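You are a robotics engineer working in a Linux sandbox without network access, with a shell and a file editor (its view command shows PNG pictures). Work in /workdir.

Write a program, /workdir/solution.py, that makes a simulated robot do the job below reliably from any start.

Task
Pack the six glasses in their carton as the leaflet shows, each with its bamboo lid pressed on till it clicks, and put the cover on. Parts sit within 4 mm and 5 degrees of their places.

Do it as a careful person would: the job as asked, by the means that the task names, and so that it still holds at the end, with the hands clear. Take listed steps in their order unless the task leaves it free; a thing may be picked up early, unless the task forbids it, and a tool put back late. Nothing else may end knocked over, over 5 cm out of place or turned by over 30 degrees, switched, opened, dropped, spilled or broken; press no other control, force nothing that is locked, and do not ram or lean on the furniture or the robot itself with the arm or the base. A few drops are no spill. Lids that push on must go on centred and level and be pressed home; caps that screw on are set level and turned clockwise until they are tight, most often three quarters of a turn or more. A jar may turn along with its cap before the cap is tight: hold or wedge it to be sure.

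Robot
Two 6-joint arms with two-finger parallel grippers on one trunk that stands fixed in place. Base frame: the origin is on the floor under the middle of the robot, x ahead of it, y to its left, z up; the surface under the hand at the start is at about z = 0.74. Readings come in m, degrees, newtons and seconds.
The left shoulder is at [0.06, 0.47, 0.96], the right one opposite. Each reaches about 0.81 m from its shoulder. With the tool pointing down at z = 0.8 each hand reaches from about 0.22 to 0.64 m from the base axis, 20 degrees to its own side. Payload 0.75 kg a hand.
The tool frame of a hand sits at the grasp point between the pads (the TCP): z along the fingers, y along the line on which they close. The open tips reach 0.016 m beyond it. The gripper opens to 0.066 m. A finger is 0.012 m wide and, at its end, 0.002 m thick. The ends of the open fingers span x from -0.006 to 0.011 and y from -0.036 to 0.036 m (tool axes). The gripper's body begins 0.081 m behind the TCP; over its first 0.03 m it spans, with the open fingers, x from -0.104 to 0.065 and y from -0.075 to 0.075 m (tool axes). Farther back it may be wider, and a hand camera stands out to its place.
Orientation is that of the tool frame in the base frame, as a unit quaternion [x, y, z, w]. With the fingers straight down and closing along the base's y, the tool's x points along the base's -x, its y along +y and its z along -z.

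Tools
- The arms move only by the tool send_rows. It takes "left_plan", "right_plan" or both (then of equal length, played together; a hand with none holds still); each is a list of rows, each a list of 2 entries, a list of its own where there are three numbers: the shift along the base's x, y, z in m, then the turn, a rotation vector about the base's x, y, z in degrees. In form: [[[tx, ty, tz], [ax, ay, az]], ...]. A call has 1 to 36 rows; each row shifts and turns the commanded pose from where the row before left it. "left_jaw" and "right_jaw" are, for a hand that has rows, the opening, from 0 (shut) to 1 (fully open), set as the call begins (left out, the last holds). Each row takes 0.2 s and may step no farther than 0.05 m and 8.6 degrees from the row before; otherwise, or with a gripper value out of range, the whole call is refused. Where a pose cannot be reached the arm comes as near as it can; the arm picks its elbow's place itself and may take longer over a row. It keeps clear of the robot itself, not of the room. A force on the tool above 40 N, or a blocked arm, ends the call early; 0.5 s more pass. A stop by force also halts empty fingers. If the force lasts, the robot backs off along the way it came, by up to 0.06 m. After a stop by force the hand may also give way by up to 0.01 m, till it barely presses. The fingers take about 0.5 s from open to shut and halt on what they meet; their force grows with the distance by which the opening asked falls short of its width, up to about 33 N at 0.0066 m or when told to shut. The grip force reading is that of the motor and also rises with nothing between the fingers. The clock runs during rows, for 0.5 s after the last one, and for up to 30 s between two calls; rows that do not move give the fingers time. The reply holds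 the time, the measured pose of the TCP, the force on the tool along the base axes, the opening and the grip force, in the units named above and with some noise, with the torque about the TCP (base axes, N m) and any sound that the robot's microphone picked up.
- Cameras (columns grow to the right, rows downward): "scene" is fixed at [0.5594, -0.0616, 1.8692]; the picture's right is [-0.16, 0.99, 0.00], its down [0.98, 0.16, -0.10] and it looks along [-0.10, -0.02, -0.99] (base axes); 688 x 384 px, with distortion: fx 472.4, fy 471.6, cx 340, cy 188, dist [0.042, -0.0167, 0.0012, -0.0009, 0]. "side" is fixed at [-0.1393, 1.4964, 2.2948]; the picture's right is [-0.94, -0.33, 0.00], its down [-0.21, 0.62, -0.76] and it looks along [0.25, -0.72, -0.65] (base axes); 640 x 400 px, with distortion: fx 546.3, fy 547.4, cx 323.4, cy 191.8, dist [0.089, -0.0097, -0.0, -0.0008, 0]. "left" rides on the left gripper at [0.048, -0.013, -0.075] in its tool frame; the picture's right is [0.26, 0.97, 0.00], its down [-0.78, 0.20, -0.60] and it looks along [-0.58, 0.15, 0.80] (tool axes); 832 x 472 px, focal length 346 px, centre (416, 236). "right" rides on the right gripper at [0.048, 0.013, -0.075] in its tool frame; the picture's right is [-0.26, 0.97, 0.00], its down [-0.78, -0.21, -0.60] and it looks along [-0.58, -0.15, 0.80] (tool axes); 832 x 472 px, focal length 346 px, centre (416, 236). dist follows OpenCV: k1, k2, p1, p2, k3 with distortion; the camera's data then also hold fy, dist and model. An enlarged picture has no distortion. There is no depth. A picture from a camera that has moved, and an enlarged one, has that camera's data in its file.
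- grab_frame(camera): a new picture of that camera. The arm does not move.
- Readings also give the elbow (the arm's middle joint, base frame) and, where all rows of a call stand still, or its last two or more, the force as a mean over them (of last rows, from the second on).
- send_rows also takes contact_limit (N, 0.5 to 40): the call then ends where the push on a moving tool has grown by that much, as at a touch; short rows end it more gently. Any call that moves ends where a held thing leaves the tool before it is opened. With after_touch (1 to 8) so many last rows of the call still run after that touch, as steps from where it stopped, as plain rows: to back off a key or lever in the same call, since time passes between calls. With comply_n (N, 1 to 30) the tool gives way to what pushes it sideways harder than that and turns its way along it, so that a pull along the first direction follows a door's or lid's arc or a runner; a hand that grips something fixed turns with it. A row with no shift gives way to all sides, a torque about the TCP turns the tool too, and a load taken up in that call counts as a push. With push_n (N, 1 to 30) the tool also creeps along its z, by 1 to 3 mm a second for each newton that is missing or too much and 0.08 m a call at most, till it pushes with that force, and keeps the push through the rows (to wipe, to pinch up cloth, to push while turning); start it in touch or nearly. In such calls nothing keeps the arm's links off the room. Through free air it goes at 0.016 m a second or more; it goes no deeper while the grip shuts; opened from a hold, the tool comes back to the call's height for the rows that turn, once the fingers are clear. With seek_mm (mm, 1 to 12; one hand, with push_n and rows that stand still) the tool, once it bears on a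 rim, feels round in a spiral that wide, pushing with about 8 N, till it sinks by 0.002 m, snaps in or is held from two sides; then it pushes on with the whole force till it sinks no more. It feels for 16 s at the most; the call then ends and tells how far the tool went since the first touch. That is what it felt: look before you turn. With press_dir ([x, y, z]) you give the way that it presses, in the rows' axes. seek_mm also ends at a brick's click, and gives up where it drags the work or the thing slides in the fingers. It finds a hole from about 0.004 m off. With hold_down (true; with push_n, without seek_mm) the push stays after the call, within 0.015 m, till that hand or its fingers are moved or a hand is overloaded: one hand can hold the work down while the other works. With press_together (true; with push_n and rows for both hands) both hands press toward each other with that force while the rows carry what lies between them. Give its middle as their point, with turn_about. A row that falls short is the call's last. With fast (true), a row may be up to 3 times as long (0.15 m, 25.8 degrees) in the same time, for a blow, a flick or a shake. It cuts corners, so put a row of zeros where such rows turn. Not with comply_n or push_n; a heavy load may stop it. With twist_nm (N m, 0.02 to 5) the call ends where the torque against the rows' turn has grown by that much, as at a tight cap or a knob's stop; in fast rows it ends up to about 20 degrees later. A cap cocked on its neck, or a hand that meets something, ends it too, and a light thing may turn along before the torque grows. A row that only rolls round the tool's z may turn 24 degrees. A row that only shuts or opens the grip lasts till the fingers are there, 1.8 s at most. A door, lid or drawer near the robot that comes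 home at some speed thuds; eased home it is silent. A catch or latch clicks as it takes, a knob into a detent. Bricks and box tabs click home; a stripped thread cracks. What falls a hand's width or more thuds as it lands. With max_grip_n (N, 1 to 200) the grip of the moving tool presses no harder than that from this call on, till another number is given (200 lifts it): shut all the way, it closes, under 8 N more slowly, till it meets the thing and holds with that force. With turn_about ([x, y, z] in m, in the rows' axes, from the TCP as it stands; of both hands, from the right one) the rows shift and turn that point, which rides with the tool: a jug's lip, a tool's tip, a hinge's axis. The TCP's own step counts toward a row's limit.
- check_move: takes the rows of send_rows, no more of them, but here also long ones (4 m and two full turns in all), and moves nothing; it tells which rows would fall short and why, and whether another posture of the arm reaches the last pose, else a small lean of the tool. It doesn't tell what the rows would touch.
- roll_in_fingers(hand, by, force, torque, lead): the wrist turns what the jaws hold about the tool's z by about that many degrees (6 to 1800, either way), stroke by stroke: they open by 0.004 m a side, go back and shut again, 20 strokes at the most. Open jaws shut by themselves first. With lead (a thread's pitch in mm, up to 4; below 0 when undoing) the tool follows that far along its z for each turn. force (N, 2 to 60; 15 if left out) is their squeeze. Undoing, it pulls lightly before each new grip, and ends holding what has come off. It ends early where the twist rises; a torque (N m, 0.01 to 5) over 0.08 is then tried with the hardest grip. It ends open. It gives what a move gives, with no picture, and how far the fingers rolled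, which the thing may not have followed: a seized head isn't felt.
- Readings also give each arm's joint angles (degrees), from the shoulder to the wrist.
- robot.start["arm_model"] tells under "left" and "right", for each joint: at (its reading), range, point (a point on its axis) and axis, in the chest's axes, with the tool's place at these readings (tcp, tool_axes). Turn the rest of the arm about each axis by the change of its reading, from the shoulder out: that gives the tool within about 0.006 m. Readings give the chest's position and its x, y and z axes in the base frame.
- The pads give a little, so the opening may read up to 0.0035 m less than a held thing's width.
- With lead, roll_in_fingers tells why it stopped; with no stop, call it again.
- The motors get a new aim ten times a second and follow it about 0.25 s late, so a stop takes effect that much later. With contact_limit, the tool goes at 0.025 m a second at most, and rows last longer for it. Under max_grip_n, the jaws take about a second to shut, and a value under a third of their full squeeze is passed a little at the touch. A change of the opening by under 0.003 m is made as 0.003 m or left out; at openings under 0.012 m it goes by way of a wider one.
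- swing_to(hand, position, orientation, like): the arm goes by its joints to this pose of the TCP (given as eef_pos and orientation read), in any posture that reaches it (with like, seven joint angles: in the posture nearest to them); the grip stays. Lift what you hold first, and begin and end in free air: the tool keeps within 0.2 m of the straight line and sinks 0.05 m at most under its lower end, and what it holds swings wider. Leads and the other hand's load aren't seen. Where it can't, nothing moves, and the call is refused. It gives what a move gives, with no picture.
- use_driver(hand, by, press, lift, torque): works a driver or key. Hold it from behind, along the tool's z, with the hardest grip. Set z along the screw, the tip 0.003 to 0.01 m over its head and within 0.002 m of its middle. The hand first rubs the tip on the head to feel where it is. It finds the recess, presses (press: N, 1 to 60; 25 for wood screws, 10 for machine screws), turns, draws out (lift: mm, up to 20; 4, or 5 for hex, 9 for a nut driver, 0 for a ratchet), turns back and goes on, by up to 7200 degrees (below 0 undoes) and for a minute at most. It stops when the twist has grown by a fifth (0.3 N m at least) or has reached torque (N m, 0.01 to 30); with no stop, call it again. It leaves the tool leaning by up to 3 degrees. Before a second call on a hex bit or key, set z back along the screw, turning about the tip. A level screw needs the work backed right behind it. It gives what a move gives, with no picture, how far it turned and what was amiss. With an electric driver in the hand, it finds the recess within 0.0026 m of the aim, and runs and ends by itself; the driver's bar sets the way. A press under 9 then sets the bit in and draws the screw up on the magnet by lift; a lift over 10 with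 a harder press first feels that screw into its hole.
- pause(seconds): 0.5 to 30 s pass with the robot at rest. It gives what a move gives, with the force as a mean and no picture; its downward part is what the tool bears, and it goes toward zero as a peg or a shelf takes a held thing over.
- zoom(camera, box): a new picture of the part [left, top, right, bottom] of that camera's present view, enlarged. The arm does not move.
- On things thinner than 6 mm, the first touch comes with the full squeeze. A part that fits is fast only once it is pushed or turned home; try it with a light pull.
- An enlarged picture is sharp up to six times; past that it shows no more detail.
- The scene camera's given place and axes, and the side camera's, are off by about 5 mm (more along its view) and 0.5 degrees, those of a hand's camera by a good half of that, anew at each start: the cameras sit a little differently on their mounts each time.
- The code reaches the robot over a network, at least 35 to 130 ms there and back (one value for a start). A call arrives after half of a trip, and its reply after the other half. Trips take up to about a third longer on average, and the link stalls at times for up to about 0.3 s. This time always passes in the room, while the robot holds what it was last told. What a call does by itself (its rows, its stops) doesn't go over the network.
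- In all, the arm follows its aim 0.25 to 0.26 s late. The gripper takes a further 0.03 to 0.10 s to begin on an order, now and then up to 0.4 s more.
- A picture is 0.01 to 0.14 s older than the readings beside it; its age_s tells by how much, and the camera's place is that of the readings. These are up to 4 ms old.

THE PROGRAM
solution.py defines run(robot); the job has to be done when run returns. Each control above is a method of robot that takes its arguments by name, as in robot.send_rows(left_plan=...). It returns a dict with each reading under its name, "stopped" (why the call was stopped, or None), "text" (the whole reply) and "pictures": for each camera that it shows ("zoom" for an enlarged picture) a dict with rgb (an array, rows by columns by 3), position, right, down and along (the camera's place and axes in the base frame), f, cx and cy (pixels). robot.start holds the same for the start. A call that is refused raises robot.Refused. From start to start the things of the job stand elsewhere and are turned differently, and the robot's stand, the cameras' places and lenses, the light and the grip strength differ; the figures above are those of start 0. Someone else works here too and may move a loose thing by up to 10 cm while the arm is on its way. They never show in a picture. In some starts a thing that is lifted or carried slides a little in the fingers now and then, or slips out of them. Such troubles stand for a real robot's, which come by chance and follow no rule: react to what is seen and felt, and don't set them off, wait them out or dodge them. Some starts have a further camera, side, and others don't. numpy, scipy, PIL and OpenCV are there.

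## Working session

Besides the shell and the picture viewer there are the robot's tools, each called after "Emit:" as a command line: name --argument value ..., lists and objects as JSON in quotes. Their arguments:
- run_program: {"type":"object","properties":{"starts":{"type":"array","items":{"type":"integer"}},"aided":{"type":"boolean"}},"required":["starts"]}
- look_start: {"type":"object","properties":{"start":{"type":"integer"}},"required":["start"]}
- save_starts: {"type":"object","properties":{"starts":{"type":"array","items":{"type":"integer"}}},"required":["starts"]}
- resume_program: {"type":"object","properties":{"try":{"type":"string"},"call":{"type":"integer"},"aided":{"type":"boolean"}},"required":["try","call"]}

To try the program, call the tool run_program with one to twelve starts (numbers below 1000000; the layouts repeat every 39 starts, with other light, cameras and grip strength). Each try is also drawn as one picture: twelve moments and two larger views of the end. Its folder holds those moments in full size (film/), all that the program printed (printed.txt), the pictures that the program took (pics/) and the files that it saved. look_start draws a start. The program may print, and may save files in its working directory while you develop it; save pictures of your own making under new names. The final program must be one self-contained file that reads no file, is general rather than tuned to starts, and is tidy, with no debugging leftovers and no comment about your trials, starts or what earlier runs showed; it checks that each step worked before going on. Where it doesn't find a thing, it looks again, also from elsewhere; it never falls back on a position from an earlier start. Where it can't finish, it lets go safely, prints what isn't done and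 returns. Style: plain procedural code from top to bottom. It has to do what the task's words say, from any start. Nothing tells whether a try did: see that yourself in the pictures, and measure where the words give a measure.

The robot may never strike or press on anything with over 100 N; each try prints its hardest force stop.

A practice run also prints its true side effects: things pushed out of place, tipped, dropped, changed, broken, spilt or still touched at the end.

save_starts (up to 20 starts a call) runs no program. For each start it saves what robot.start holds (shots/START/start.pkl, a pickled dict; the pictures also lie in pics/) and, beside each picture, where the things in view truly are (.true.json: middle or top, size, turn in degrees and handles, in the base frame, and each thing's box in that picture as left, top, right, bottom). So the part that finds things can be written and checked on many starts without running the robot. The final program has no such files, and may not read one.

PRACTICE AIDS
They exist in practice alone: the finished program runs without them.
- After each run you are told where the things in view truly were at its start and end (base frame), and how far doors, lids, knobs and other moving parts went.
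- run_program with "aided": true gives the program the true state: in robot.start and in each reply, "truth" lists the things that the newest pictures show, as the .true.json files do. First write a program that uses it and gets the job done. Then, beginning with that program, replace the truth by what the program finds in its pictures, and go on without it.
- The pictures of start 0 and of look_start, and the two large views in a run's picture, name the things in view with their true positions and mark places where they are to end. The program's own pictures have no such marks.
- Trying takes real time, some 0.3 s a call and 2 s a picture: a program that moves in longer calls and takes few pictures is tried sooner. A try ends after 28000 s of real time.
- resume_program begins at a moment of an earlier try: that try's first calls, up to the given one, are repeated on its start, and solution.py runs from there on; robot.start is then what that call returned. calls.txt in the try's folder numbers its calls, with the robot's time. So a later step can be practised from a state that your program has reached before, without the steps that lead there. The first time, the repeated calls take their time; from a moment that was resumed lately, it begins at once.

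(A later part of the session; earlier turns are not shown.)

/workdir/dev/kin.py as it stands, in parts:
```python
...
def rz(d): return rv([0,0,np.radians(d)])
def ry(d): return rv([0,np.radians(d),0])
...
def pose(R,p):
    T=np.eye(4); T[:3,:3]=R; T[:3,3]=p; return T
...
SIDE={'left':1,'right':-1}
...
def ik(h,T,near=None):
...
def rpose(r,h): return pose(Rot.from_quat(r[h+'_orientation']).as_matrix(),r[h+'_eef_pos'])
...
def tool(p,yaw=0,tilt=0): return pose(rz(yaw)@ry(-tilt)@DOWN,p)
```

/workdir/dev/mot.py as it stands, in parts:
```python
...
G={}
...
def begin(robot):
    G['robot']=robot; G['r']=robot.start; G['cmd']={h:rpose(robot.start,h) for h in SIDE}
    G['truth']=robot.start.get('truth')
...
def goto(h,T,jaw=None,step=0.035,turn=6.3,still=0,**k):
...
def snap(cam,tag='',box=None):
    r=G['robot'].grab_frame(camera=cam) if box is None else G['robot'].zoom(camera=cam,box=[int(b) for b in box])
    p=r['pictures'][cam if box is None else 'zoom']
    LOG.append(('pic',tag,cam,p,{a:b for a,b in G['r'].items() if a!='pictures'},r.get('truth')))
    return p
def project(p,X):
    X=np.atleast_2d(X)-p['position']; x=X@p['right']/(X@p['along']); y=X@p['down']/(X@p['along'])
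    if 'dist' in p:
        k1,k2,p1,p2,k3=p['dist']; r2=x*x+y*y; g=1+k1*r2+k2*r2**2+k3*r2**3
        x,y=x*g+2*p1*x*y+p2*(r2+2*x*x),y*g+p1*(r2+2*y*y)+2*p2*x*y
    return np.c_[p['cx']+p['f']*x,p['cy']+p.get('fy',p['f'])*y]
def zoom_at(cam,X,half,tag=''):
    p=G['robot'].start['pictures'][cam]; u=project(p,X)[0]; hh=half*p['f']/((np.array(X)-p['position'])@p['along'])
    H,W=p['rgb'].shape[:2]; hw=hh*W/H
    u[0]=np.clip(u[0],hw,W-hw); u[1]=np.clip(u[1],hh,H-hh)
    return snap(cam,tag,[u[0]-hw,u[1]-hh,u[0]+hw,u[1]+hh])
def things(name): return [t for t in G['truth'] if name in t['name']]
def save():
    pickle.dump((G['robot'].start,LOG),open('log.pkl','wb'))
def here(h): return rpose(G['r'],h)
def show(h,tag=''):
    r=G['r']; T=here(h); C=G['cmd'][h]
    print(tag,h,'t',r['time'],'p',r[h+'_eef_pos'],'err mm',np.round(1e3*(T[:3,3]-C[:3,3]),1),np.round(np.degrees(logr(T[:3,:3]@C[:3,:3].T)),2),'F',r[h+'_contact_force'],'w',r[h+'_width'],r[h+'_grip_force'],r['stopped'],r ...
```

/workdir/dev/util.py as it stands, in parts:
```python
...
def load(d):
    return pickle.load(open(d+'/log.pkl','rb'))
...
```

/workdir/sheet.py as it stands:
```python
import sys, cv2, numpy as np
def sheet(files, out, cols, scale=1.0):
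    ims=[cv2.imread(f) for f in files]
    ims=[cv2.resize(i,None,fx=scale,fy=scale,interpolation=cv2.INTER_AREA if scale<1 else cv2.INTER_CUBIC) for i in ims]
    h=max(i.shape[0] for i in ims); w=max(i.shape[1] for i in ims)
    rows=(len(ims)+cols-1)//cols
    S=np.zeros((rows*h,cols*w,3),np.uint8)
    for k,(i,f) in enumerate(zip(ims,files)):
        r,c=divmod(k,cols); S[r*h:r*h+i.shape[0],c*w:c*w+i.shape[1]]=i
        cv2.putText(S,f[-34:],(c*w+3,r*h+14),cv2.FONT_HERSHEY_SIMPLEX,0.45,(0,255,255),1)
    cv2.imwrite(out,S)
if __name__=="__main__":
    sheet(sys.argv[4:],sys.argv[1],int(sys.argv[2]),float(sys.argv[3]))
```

View /workdir/v/a.png

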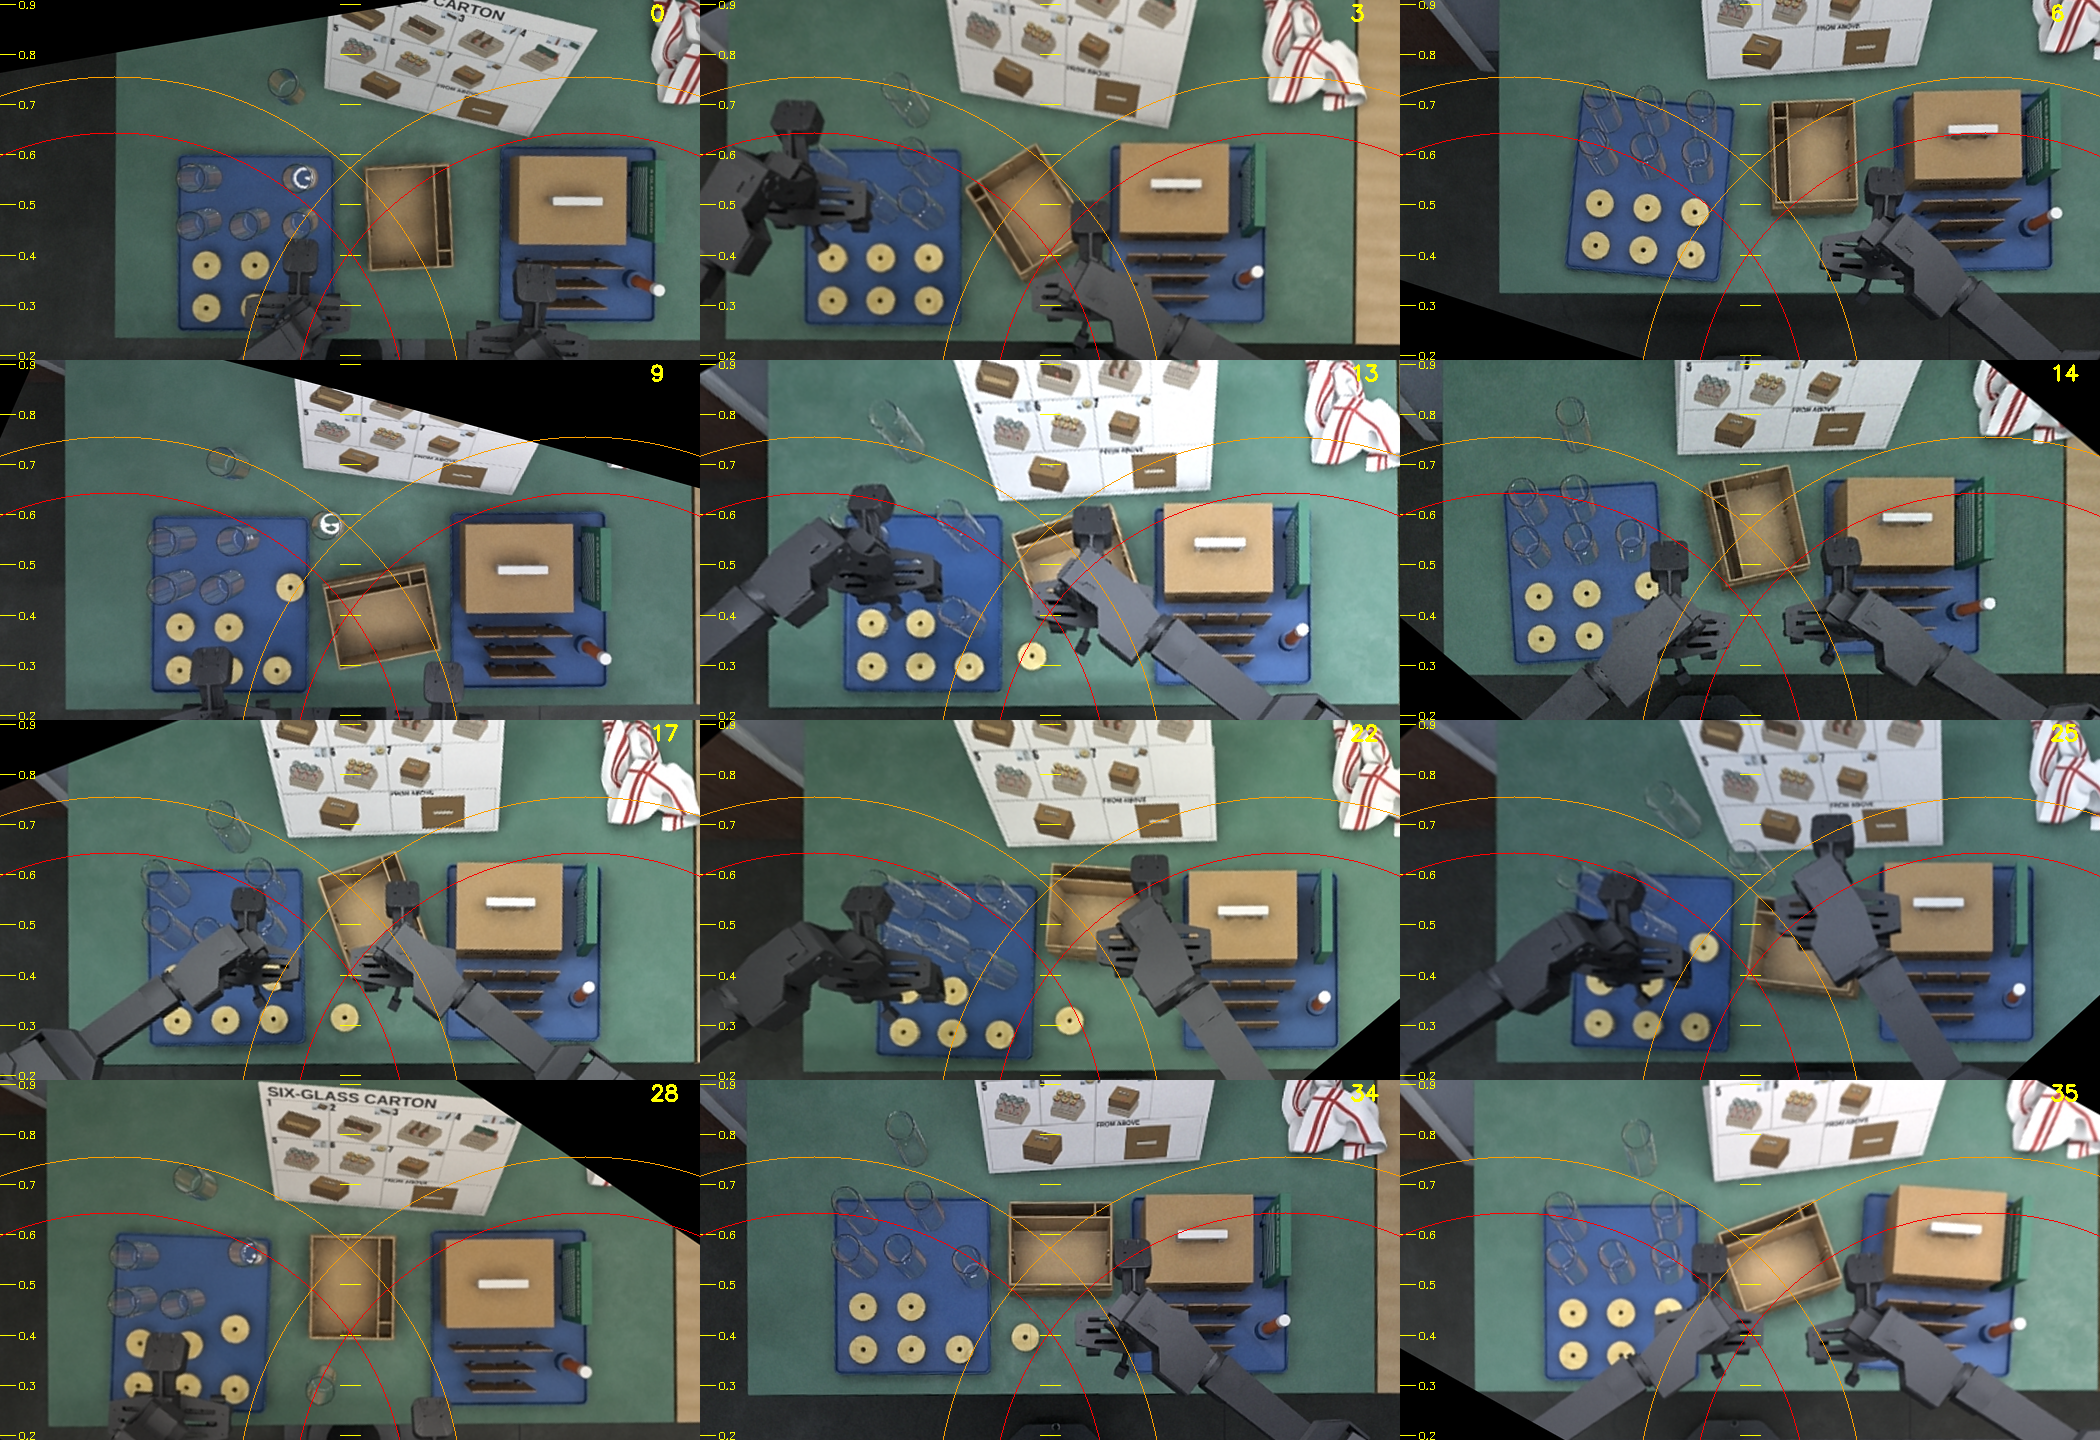

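```bash
cd /workdir && cat > dev/e3.py <<'EOF'
def aim(h,target,yaw,elev,dist):
    """tool pose whose camera looks at target; elev = degrees from the vertical"""
    d=rz(yaw)@ry(-elev)@np.array([0,0,-1.])
    T=tool([0,0,0],yaw,elev-22)
    T[:3,3]=np.array(target)-dist*d-T[:3,:3]@[0.048,-0.013*SIDE[h],-0.075]
    return T
def look(h,target,yaw,elev,dist,half,tag):
    T=aim(h,target,yaw,elev,dist); q=ik(h,T)
    if q is None or q[2]<20 or abs(q[5])>170 or q[4]>120 or T[2,3]<0.875: print('skip',tag,q,T[2,3]); return
    goto(h,pose(T[:3,:3],[*T[:2,3],max(T[2,3],0.95)])); goto(h,T)
    p=snap(h,tag); u=project(p,target)[0]; hh=half*346/dist
    u[1]=max(u[1],hh)
    snap(h,tag+'z',[u[0]-hh*1.76,u[1]-hh,u[0]+hh*1.76,u[1]+hh])
    goto(h,pose(T[:3,:3],[*T[:2,3],max(T[2,3],0.95)]))
def run(robot):
    begin(robot)
    try:
        for h in SIDE:
            goto(h,tool([*here(h)[:2,3],1.08]))
            goto(h,tool([0.33,0.3*SIDE[h],1.08])) if abs(here(h)[1,3])<0.3 else None
            goto(h,tool([0.22,0.72*SIDE[h],1.08]))
        snap('scene','park')
        c=things('six-cell')[0]; cc=np.array(c['centre'])
        cv=np.array(things('cover')[0]['centre']); g=np.array(things('glass')[1]['centre'])
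        zoom_at('scene',cc,0.14,'carton'); zoom_at('scene',cv+[-0.07,-0.01,-0.04],0.24,'rtray'); zoom_at('scene',g+[-0.04,0,-0.04],0.24,'ltray')
        zoom_at('side',cc,0.14,'carton'); zoom_at('side',cv+[-0.07,-0.01,-0.04],0.2,'rtray'); zoom_at('side',g+[-0.04,0,-0.04],0.2,'ltray')
        h='right'; goto(h,tool([0.3,-0.5,1.05]))
        d=things('short div')[1]['centre']
        look(h,d,0,50,0.25,0.06,'div')
        look(h,things('long div')[0]['centre'],0,25,0.26,0.075,'long')
        look(h,things('brush')[0]['centre'],10,50,0.25,0.07,'tube')
        look(h,cv+[0,0,0.03],30,45,0.25,0.07,'cover')
        look(h,things('straw')[0]['centre'],0,45,0.28,0.08,'straw')
        look(h,cc,60,35,0.26,0.08,'carton'); look(h,cc,0,35,0.26,0.08,'carton')
        goto(h,tool([0.3,-0.5,1.05]))
        h='left'; goto(h,tool([0.3,0.5,1.05]))
        look(h,g,-20,55,0.25,0.07,'glass'); look(h,g+[0,0,0.04],-20,20,0.2,0.05,'glass')
        l=np.array(things('lid')[0]['centre'])
        look(h,l,-30,55,0.31,0.036,'lid'); look(h,l,-10,20,0.23,0.036,'lid')
        look(h,cc,-70,35,0.26,0.08,'carton')
    finally: save()
EOF
cat dev/kin.py dev/mot.py dev/e3.py > solution.py
```

```text
(no output)
```

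Emit:
run_program --starts '[20,8]' --aided true

```text
start 20: the program ran to its end; ended at 69 s after 76 calls; force stops 0; side effects: none; picture: runs/008_start20/film.png
truly, at the start (base frame, m): six-cell carton middle [0.392, -0.068, 0.779], turned 84.0 degrees; small can glass middle [0.483, 0.32, 0.801], turned 90.0 degrees; small can glass middle [0.483, 0.225, 0.801], turned 130.0 degrees; small can glass middle [0.483, 0.13, 0.801], turned 170.0 degrees; small can glass middle [0.569, 0.32, 0.801], turned -150.0 degrees; small can glass middle [0.569, 0.225, 0.801], turned -110.0 degrees; small can glass middle [0.709, 0.217, 0.796], turned -104.0 degrees; long divider middle [0.385, -0.335, 0.785], turned -90.0 degrees; short divider middle [0.347, -0.335, 0.785], turned -90.0 degrees; short divider middle [0.309, -0.335, 0.785], turned -90.0 degrees; straw box middle [0.51, -0.482, 0.795], turned 0.0 degrees; brush tube middle [0.35, -0.475, 0.801], turned 90.0 degrees; carton cover middle [0.51, -0.33, 0.796], turned -90.0 degrees; small bamboo lid middle [0.397, 0.32, 0.753], turned 90.0 degrees; small bamboo lid middle [0.397, 0.225, 0.753], turned 145.0 degrees; small bamboo lid middle [0.397, 0.13, 0.753], turned -160.0 degrees
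truly, at the end (base frame, m): six-cell carton middle [0.392, -0.068, 0.779], turned 84.0 degrees; small can glass middle [0.483, 0.32, 0.801], turned 90.0 degrees; small can glass middle [0.483, 0.225, 0.801], turned 130.0 degrees; small can glass middle [0.483, 0.13, 0.801], turned 170.0 degrees; small can glass middle [0.569, 0.32, 0.801], turned -150.0 degrees; small can glass middle [0.569, 0.225, 0.801], turned -110.0 degrees; small can glass middle [0.709, 0.217, 0.796], turned -104.0 degrees; long divider middle [0.385, -0.335, 0.785], turned -90.0 degrees; short divider middle [0.347, -0.335, 0.785], turned -90.0 degrees; short divider middle [0.309, -0.335, 0.785], turned -90.0 degrees; straw box middle [0.51, -0.482, 0.795], turned 0.0 degrees; brush tube middle [0.35, -0.475, 0.801], turned 90.0 degrees; carton cover middle [0.51, -0.33, 0.796], turned -90.0 degrees; small bamboo lid middle [0.397, 0.32, 0.753], turned 90.0 degrees; small bamboo lid middle [0.397, 0.225, 0.753], turned 145.0 degrees; small bamboo lid middle [0.397, 0.13, 0.753], turned -160.0 degrees

start 8: the program ran to its end; ended at 65 s after 76 calls; force stops 0; side effects: none; picture: runs/008_start8/film.png
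truly, at the start (base frame, m): six-cell carton middle [0.486, -0.075, 0.779], turned -174.0 degrees; small can glass middle [0.52, 0.389, 0.801], turned 89.0 degrees; small can glass middle [0.519, 0.294, 0.801], turned 129.0 degrees; small can glass middle [0.519, 0.199, 0.801], turned 169.0 degrees; small can glass middle [0.606, 0.388, 0.801], turned -151.0 degrees; small can glass middle [0.605, 0.293, 0.801], turned -111.0 degrees; small can glass middle [0.605, 0.198, 0.801], turned -71.0 degrees; long divider middle [0.437, -0.333, 0.785], turned -91.0 degrees; short divider middle [0.399, -0.333, 0.785], turned -91.0 degrees; short divider middle [0.361, -0.332, 0.785], turned -91.0 degrees; straw box middle [0.56, -0.482, 0.795], turned -1.0 degrees; brush tube middle [0.4, -0.473, 0.801], turned 89.0 degrees; carton cover middle [0.562, -0.33, 0.796], turned -91.0 degrees; small bamboo lid middle [0.434, 0.39, 0.753], turned 89.0 degrees; small bamboo lid middle [0.433, 0.295, 0.753], turned 144.0 degrees; small bamboo lid middle [0.433, 0.2, 0.753], turned -161.0 degrees
truly, at the end (base frame, m): six-cell carton middle [0.486, -0.075, 0.779], turned -174.0 degrees; small can glass middle [0.52, 0.389, 0.801], turned 89.0 degrees; small can glass middle [0.519, 0.294, 0.801], turned 129.0 degrees; small can glass middle [0.519, 0.199, 0.801], turned 169.0 degrees; small can glass middle [0.606, 0.388, 0.801], turned -151.0 degrees; small can glass middle [0.605, 0.293, 0.801], turned -111.0 degrees; small can glass middle [0.605, 0.198, 0.801], turned -71.0 degrees; long divider middle [0.437, -0.333, 0.785], turned -91.0 degrees; short divider middle [0.399, -0.333, 0.785], turned -91.0 degrees; short divider middle [0.361, -0.332, 0.785], turned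 -91.0 degrees; straw box middle [0.56, -0.482, 0.795], turned -1.0 degrees; brush tube middle [0.4, -0.473, 0.801], turned 89.0 degrees; carton cover middle [0.562, -0.33, 0.796], turned -91.0 degrees; small bamboo lid middle [0.434, 0.39, 0.753], turned 89.0 degrees; small bamboo lid middle [0.433, 0.295, 0.753], turned 144.0 degrees; small bamboo lid middle [0.433, 0.2, 0.753], turned -161.0 degrees
```

```bash
cd /workdir; d=$(ls -d runs/*start8 | tail -1); python3 sheet.py v/a.png 2 1 $(ls $d/pics/*zoom.png | tail -n +7 | sed -n '1p;2p;3p;4p;5p;8p;9p;10p')
```

```text
(no output)
```

View /workdir/v/a.png

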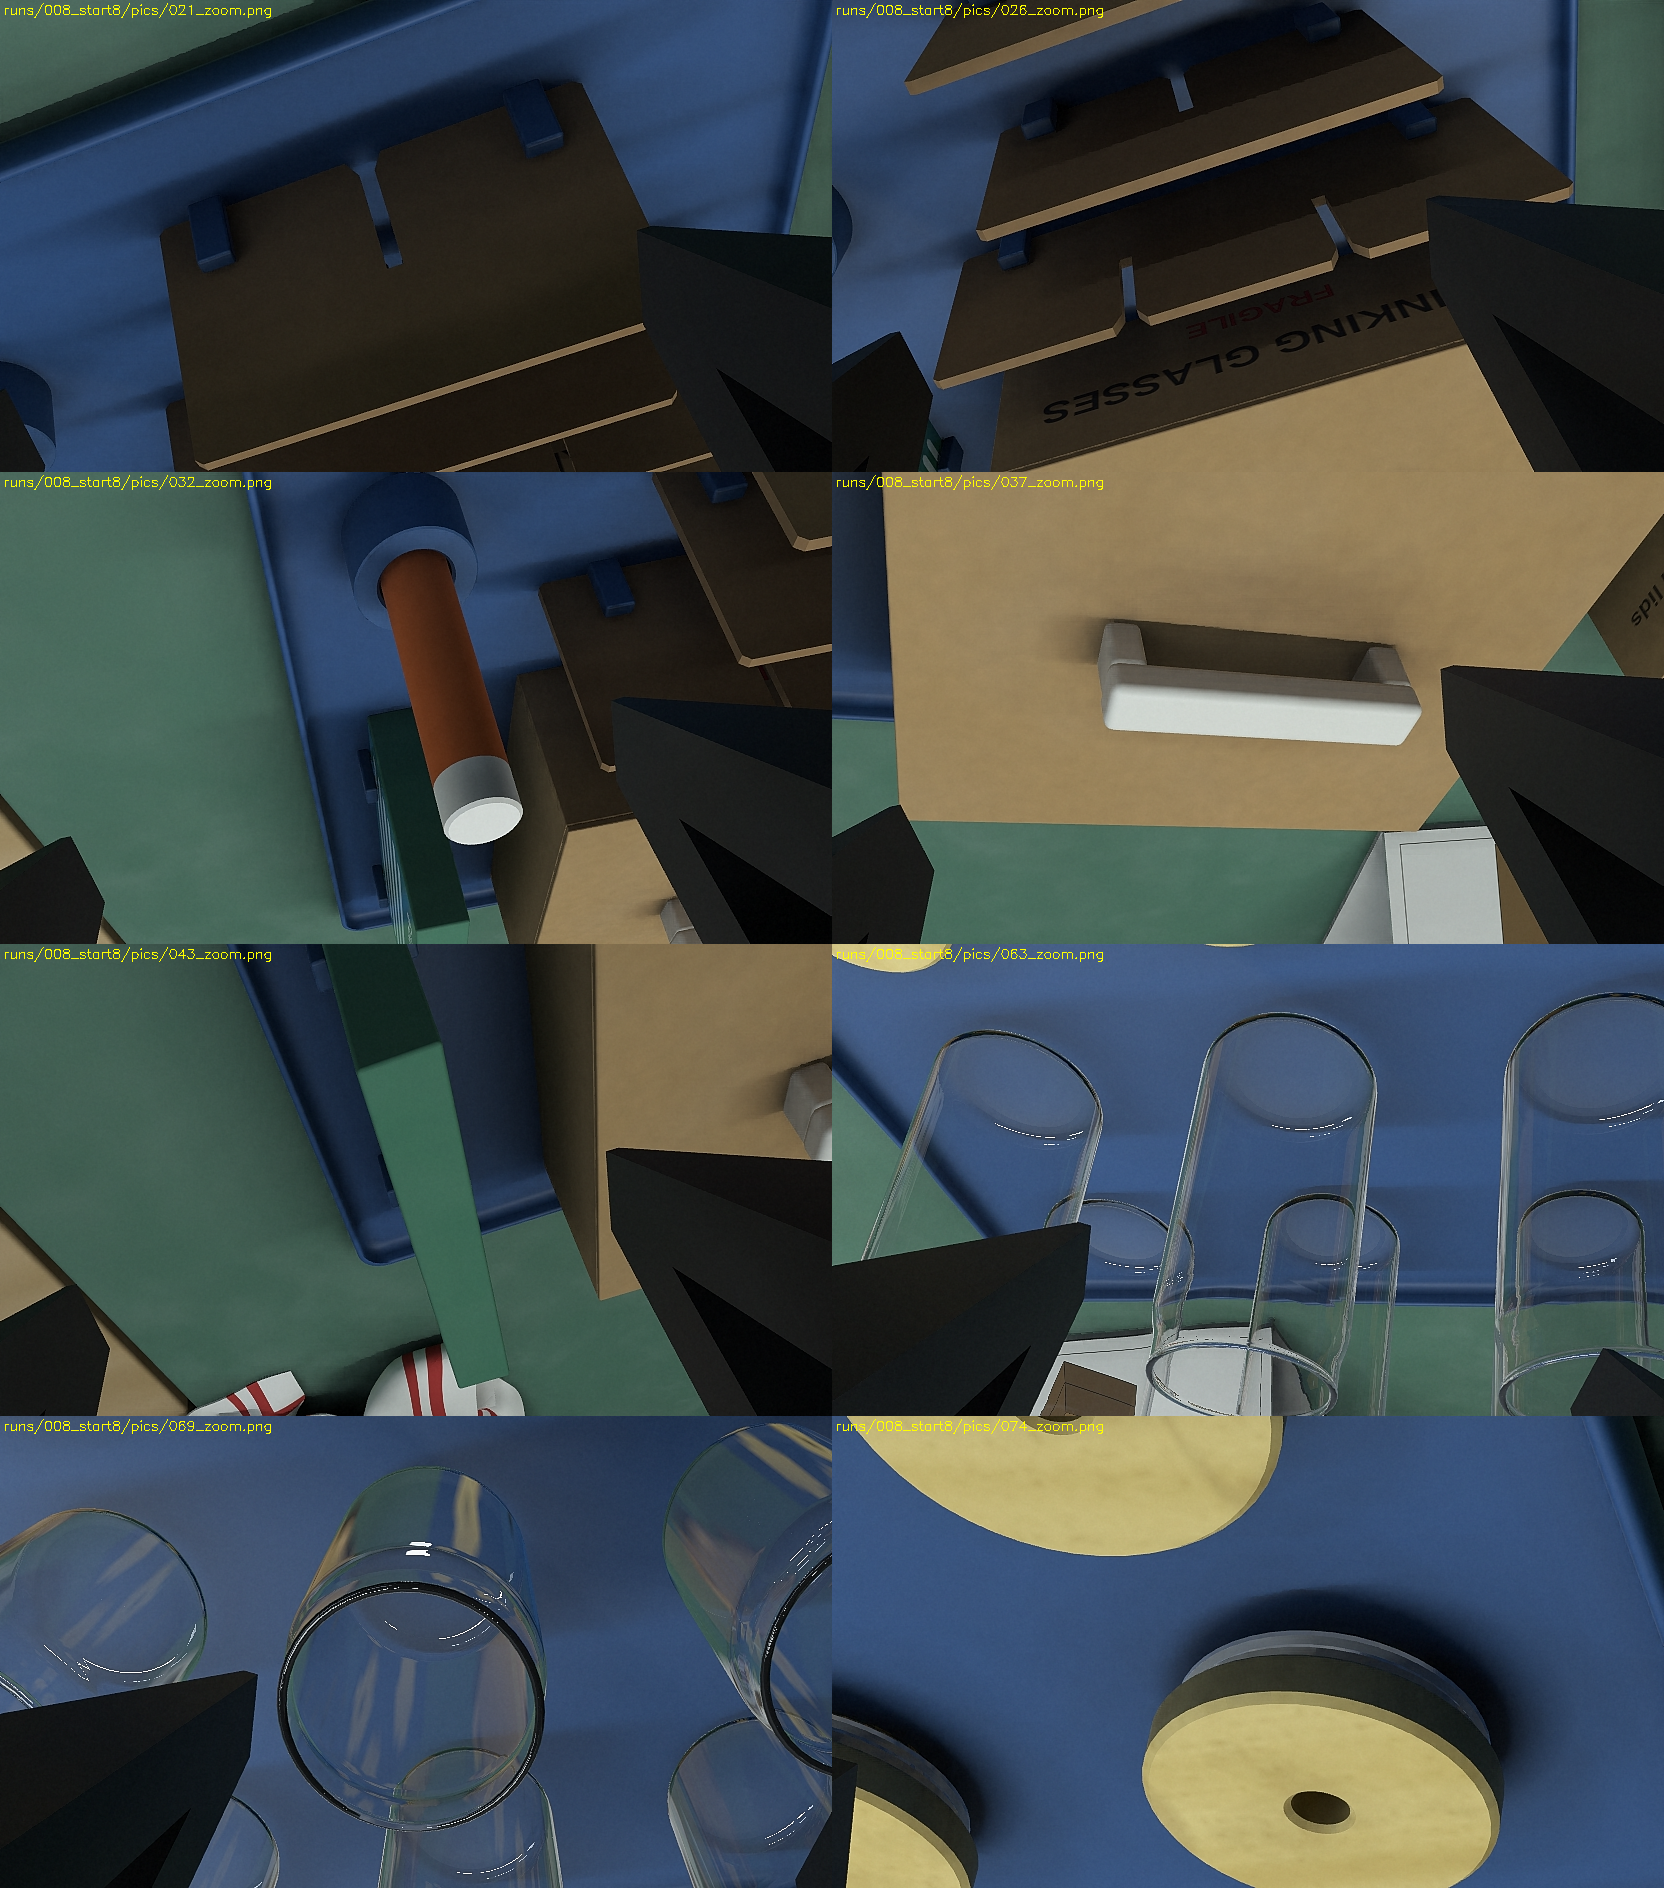

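```bash
cd /workdir && cat > dev/e4.py <<'EOF'
def run(robot):
    begin(robot)
    try:
        goto('right',tool([0.33,-0.25,1.05])); goto('left',tool([0.33,0.3,1.05]))
        goto('right',tool([0.36,-0.06,0.98]))
        L=tool([0.36,0.13,1.03],-90,55)
        goto('left',L); show('left')
        for jaw in (1,0.5,0):
            for yaw in ((0,45,90,135,180) if jaw==1 else (0,90)):
                goto('right',tool([0.36,-0.06,0.98],yaw),jaw=jaw,still=4); show('right',str(yaw))
                snap('left','grip')
                if yaw in (0,90): zoom_at('side',[0.36,-0.06,1.05],0.13,'grip')
        goto('right',tool([0.36,-0.1,1.0],90))
        for h in SIDE:
            goto(h,tool([0.3,0.6*SIDE[h],0.95] if h=='left' else [0.36,-0.1,0.95],0))
            for jaw in (1,0.8,0.6,0.4,0.2,0):
                goto(h,G['cmd'][h],jaw=jaw,still=4); snap(h,'own')
    finally: save()
EOF
cat dev/kin.py dev/mot.py dev/e4.py > solution.py
cat > t1.py <<'EOF'
from dev.util import *
ims=[]
for s in range(16):
    st=pickle.load(open(f'shots/{s}/start.pkl','rb'))
    p=st['pictures']['right']; im=p['rgb'][:,:,::-1].copy()
    T=rpose(st,'right')
    for y in (-0.033,0.033):
        for x in (-0.006,0.006):
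            u=project(p,T[:3,:3]@[x,y,0.016]+T[:3,3])[0]; cv2.circle(im,(int(u[0]),int(u[1])),1,(0,0,255),-1)
    ims.append(cv2.resize(np.hstack([im[150:250,260:330],im[100:200,510:580]]),None,fx=3,fy=3))
cv2.imwrite('v/b.png',np.vstack([np.hstack(ims[i:i+4]) for i in range(0,12,4)]))
EOF
python3 t1.py
```

```text
(no output)
```

Emit:
run_program --starts '[28]'

```text
start 28: the program ran to its end; ended at 76 s after 55 calls; force stops 0; side effects: none; picture: runs/009_start28/film.png
truly, at the start (base frame, m): six-cell carton middle [0.504, -0.004, 0.779], turned 179.0 degrees; small can glass middle [0.48, 0.412, 0.801], turned 87.0 degrees; small can glass middle [0.476, 0.317, 0.801], turned 127.0 degrees; small can glass middle [0.319, 0.056, 0.796], turned -96.0 degrees; small can glass middle [0.566, 0.408, 0.801], turned -153.0 degrees; small can glass middle [0.705, 0.293, 0.796], turned 151.0 degrees; small can glass middle [0.57, 0.194, 0.801], turned 149.0 degrees; long divider middle [0.385, -0.285, 0.785], turned -90.0 degrees; short divider middle [0.347, -0.285, 0.785], turned -90.0 degrees; short divider middle [0.309, -0.285, 0.785], turned -90.0 degrees; straw box middle [0.51, -0.432, 0.795], turned 0.0 degrees; brush tube middle [0.35, -0.425, 0.801], turned 90.0 degrees; carton cover middle [0.51, -0.28, 0.796], turned -90.0 degrees; small bamboo lid middle [0.394, 0.416, 0.753], turned 87.0 degrees; small bamboo lid middle [0.39, 0.321, 0.753], turned 142.0 degrees; small bamboo lid middle [0.421, 0.228, 0.753], turned -112.0 degrees
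truly, at the end (base frame, m): six-cell carton middle [0.504, -0.004, 0.779], turned 179.0 degrees; small can glass middle [0.48, 0.412, 0.801], turned 87.0 degrees; small can glass middle [0.476, 0.317, 0.801], turned 127.0 degrees; small can glass middle [0.319, 0.056, 0.796], turned -96.0 degrees; small can glass middle [0.566, 0.408, 0.801], turned -153.0 degrees; small can glass middle [0.705, 0.293, 0.796], turned 151.0 degrees; small can glass middle [0.57, 0.194, 0.801], turned 149.0 degrees; long divider middle [0.385, -0.285, 0.785], turned -90.0 degrees; short divider middle [0.347, -0.285, 0.785], turned -90.0 degrees; short divider middle [0.309, -0.285, 0.785], turned -90.0 degrees; straw box middle [0.51, -0.432, 0.795], turned 0.0 degrees; brush tube middle [0.35, -0.425, 0.801], turned 90.0 degrees; carton cover middle [0.51, -0.28, 0.796], turned -90.0 degrees; small bamboo lid middle [0.394, 0.416, 0.753], turned 87.0 degrees; small bamboo lid middle [0.39, 0.321, 0.753], turned 142.0 degrees; small bamboo lid middle [0.421, 0.228, 0.753], turned -112.0 degrees
 left t 8.7 p [0.3567, 0.1315, 1.0283] err mm [-3.3  1.5 -1.7] [-0.09  1.01 -0.52] F [-4.2, 0.9, -1.0] w 0.066 0.0 None 
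0 right t 10.3 p [0.3586, -0.0623, 0.9798] err mm [-1.4 -2.3 -0.2] [0.23 0.   0.34] F [-1.2, -3.1, -0.9] w 0.066 0.1 None 
45 right t 13.5 p [0.3577, -0.0613, 0.9805] err mm [-2.3 -1.3  0.5] [0.25 0.6  0.03] F [-2.1, -2.9, -1.2] w 0.066 0.1 None 
90 right t 16.6 p [0.3578, -0.0613, 0.9805] err mm [-2.2 -1.3  0.5] [-0.41  1.54 -0.16] F [-1.2, -1.1, 0.0] w 0.066 0.1 None 
135 right t 19.8 p [0.3585, -0.0614, 0.9803] err mm [-1.5 -1.4  0.3] [-1.06  1.93 -0.43] F [-2.7, -3.8, -1.6] w 0.066 0.0 None 
180 right t 22.9 p [0.3595, -0.0623, 0.98] err mm [-0.5 -2.3  0. ] [-1.6   1.26 -0.46] F [-1.1, -3.4, 0.1] w 0.066 0.1 None 
0 right t 30.2 p [0.3609, -0.0618, 0.9695] err mm [  0.9  -1.8 -10.5] [-0.69  0.69  0.  ] F [1.7, 2.2, -0.4] w 0.033 0.0 None 
90 right t 34.8 p [0.3577, -0.0609, 0.9768] err mm [-2.3 -0.9 -3.2] [-0.49  1.62 -0.32] F [-1.3, -1.8, 0.2] w 0.033 0.1 None 
0 right t 39.4 p [0.3604, -0.0612, 0.9696] err mm [  0.4  -1.2 -10.4] [-0.57  0.57  0.  ] F [4.3, 5.5, 0.6] w 0.0 26.1 None 
90 right t 44.0 p [0.358, -0.0608, 0.9797] err mm [-2.  -0.8 -0.3] [-0.32  1.62 -0.16] F [-0.1, 0.6, 0.7] w 0.0 26.0 None
```

```bash
cd /workdir; d=$(ls -d runs/*start28 | tail -1); python3 sheet.py v/a.png 2 1 $(ls $d/pics/*left.png | grep -v 000_ | sed -n '1p;2p;3p;5p;8p;9p') $(ls $d/pics/*zoom.png | head -2)
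```

```text
(no output)
```

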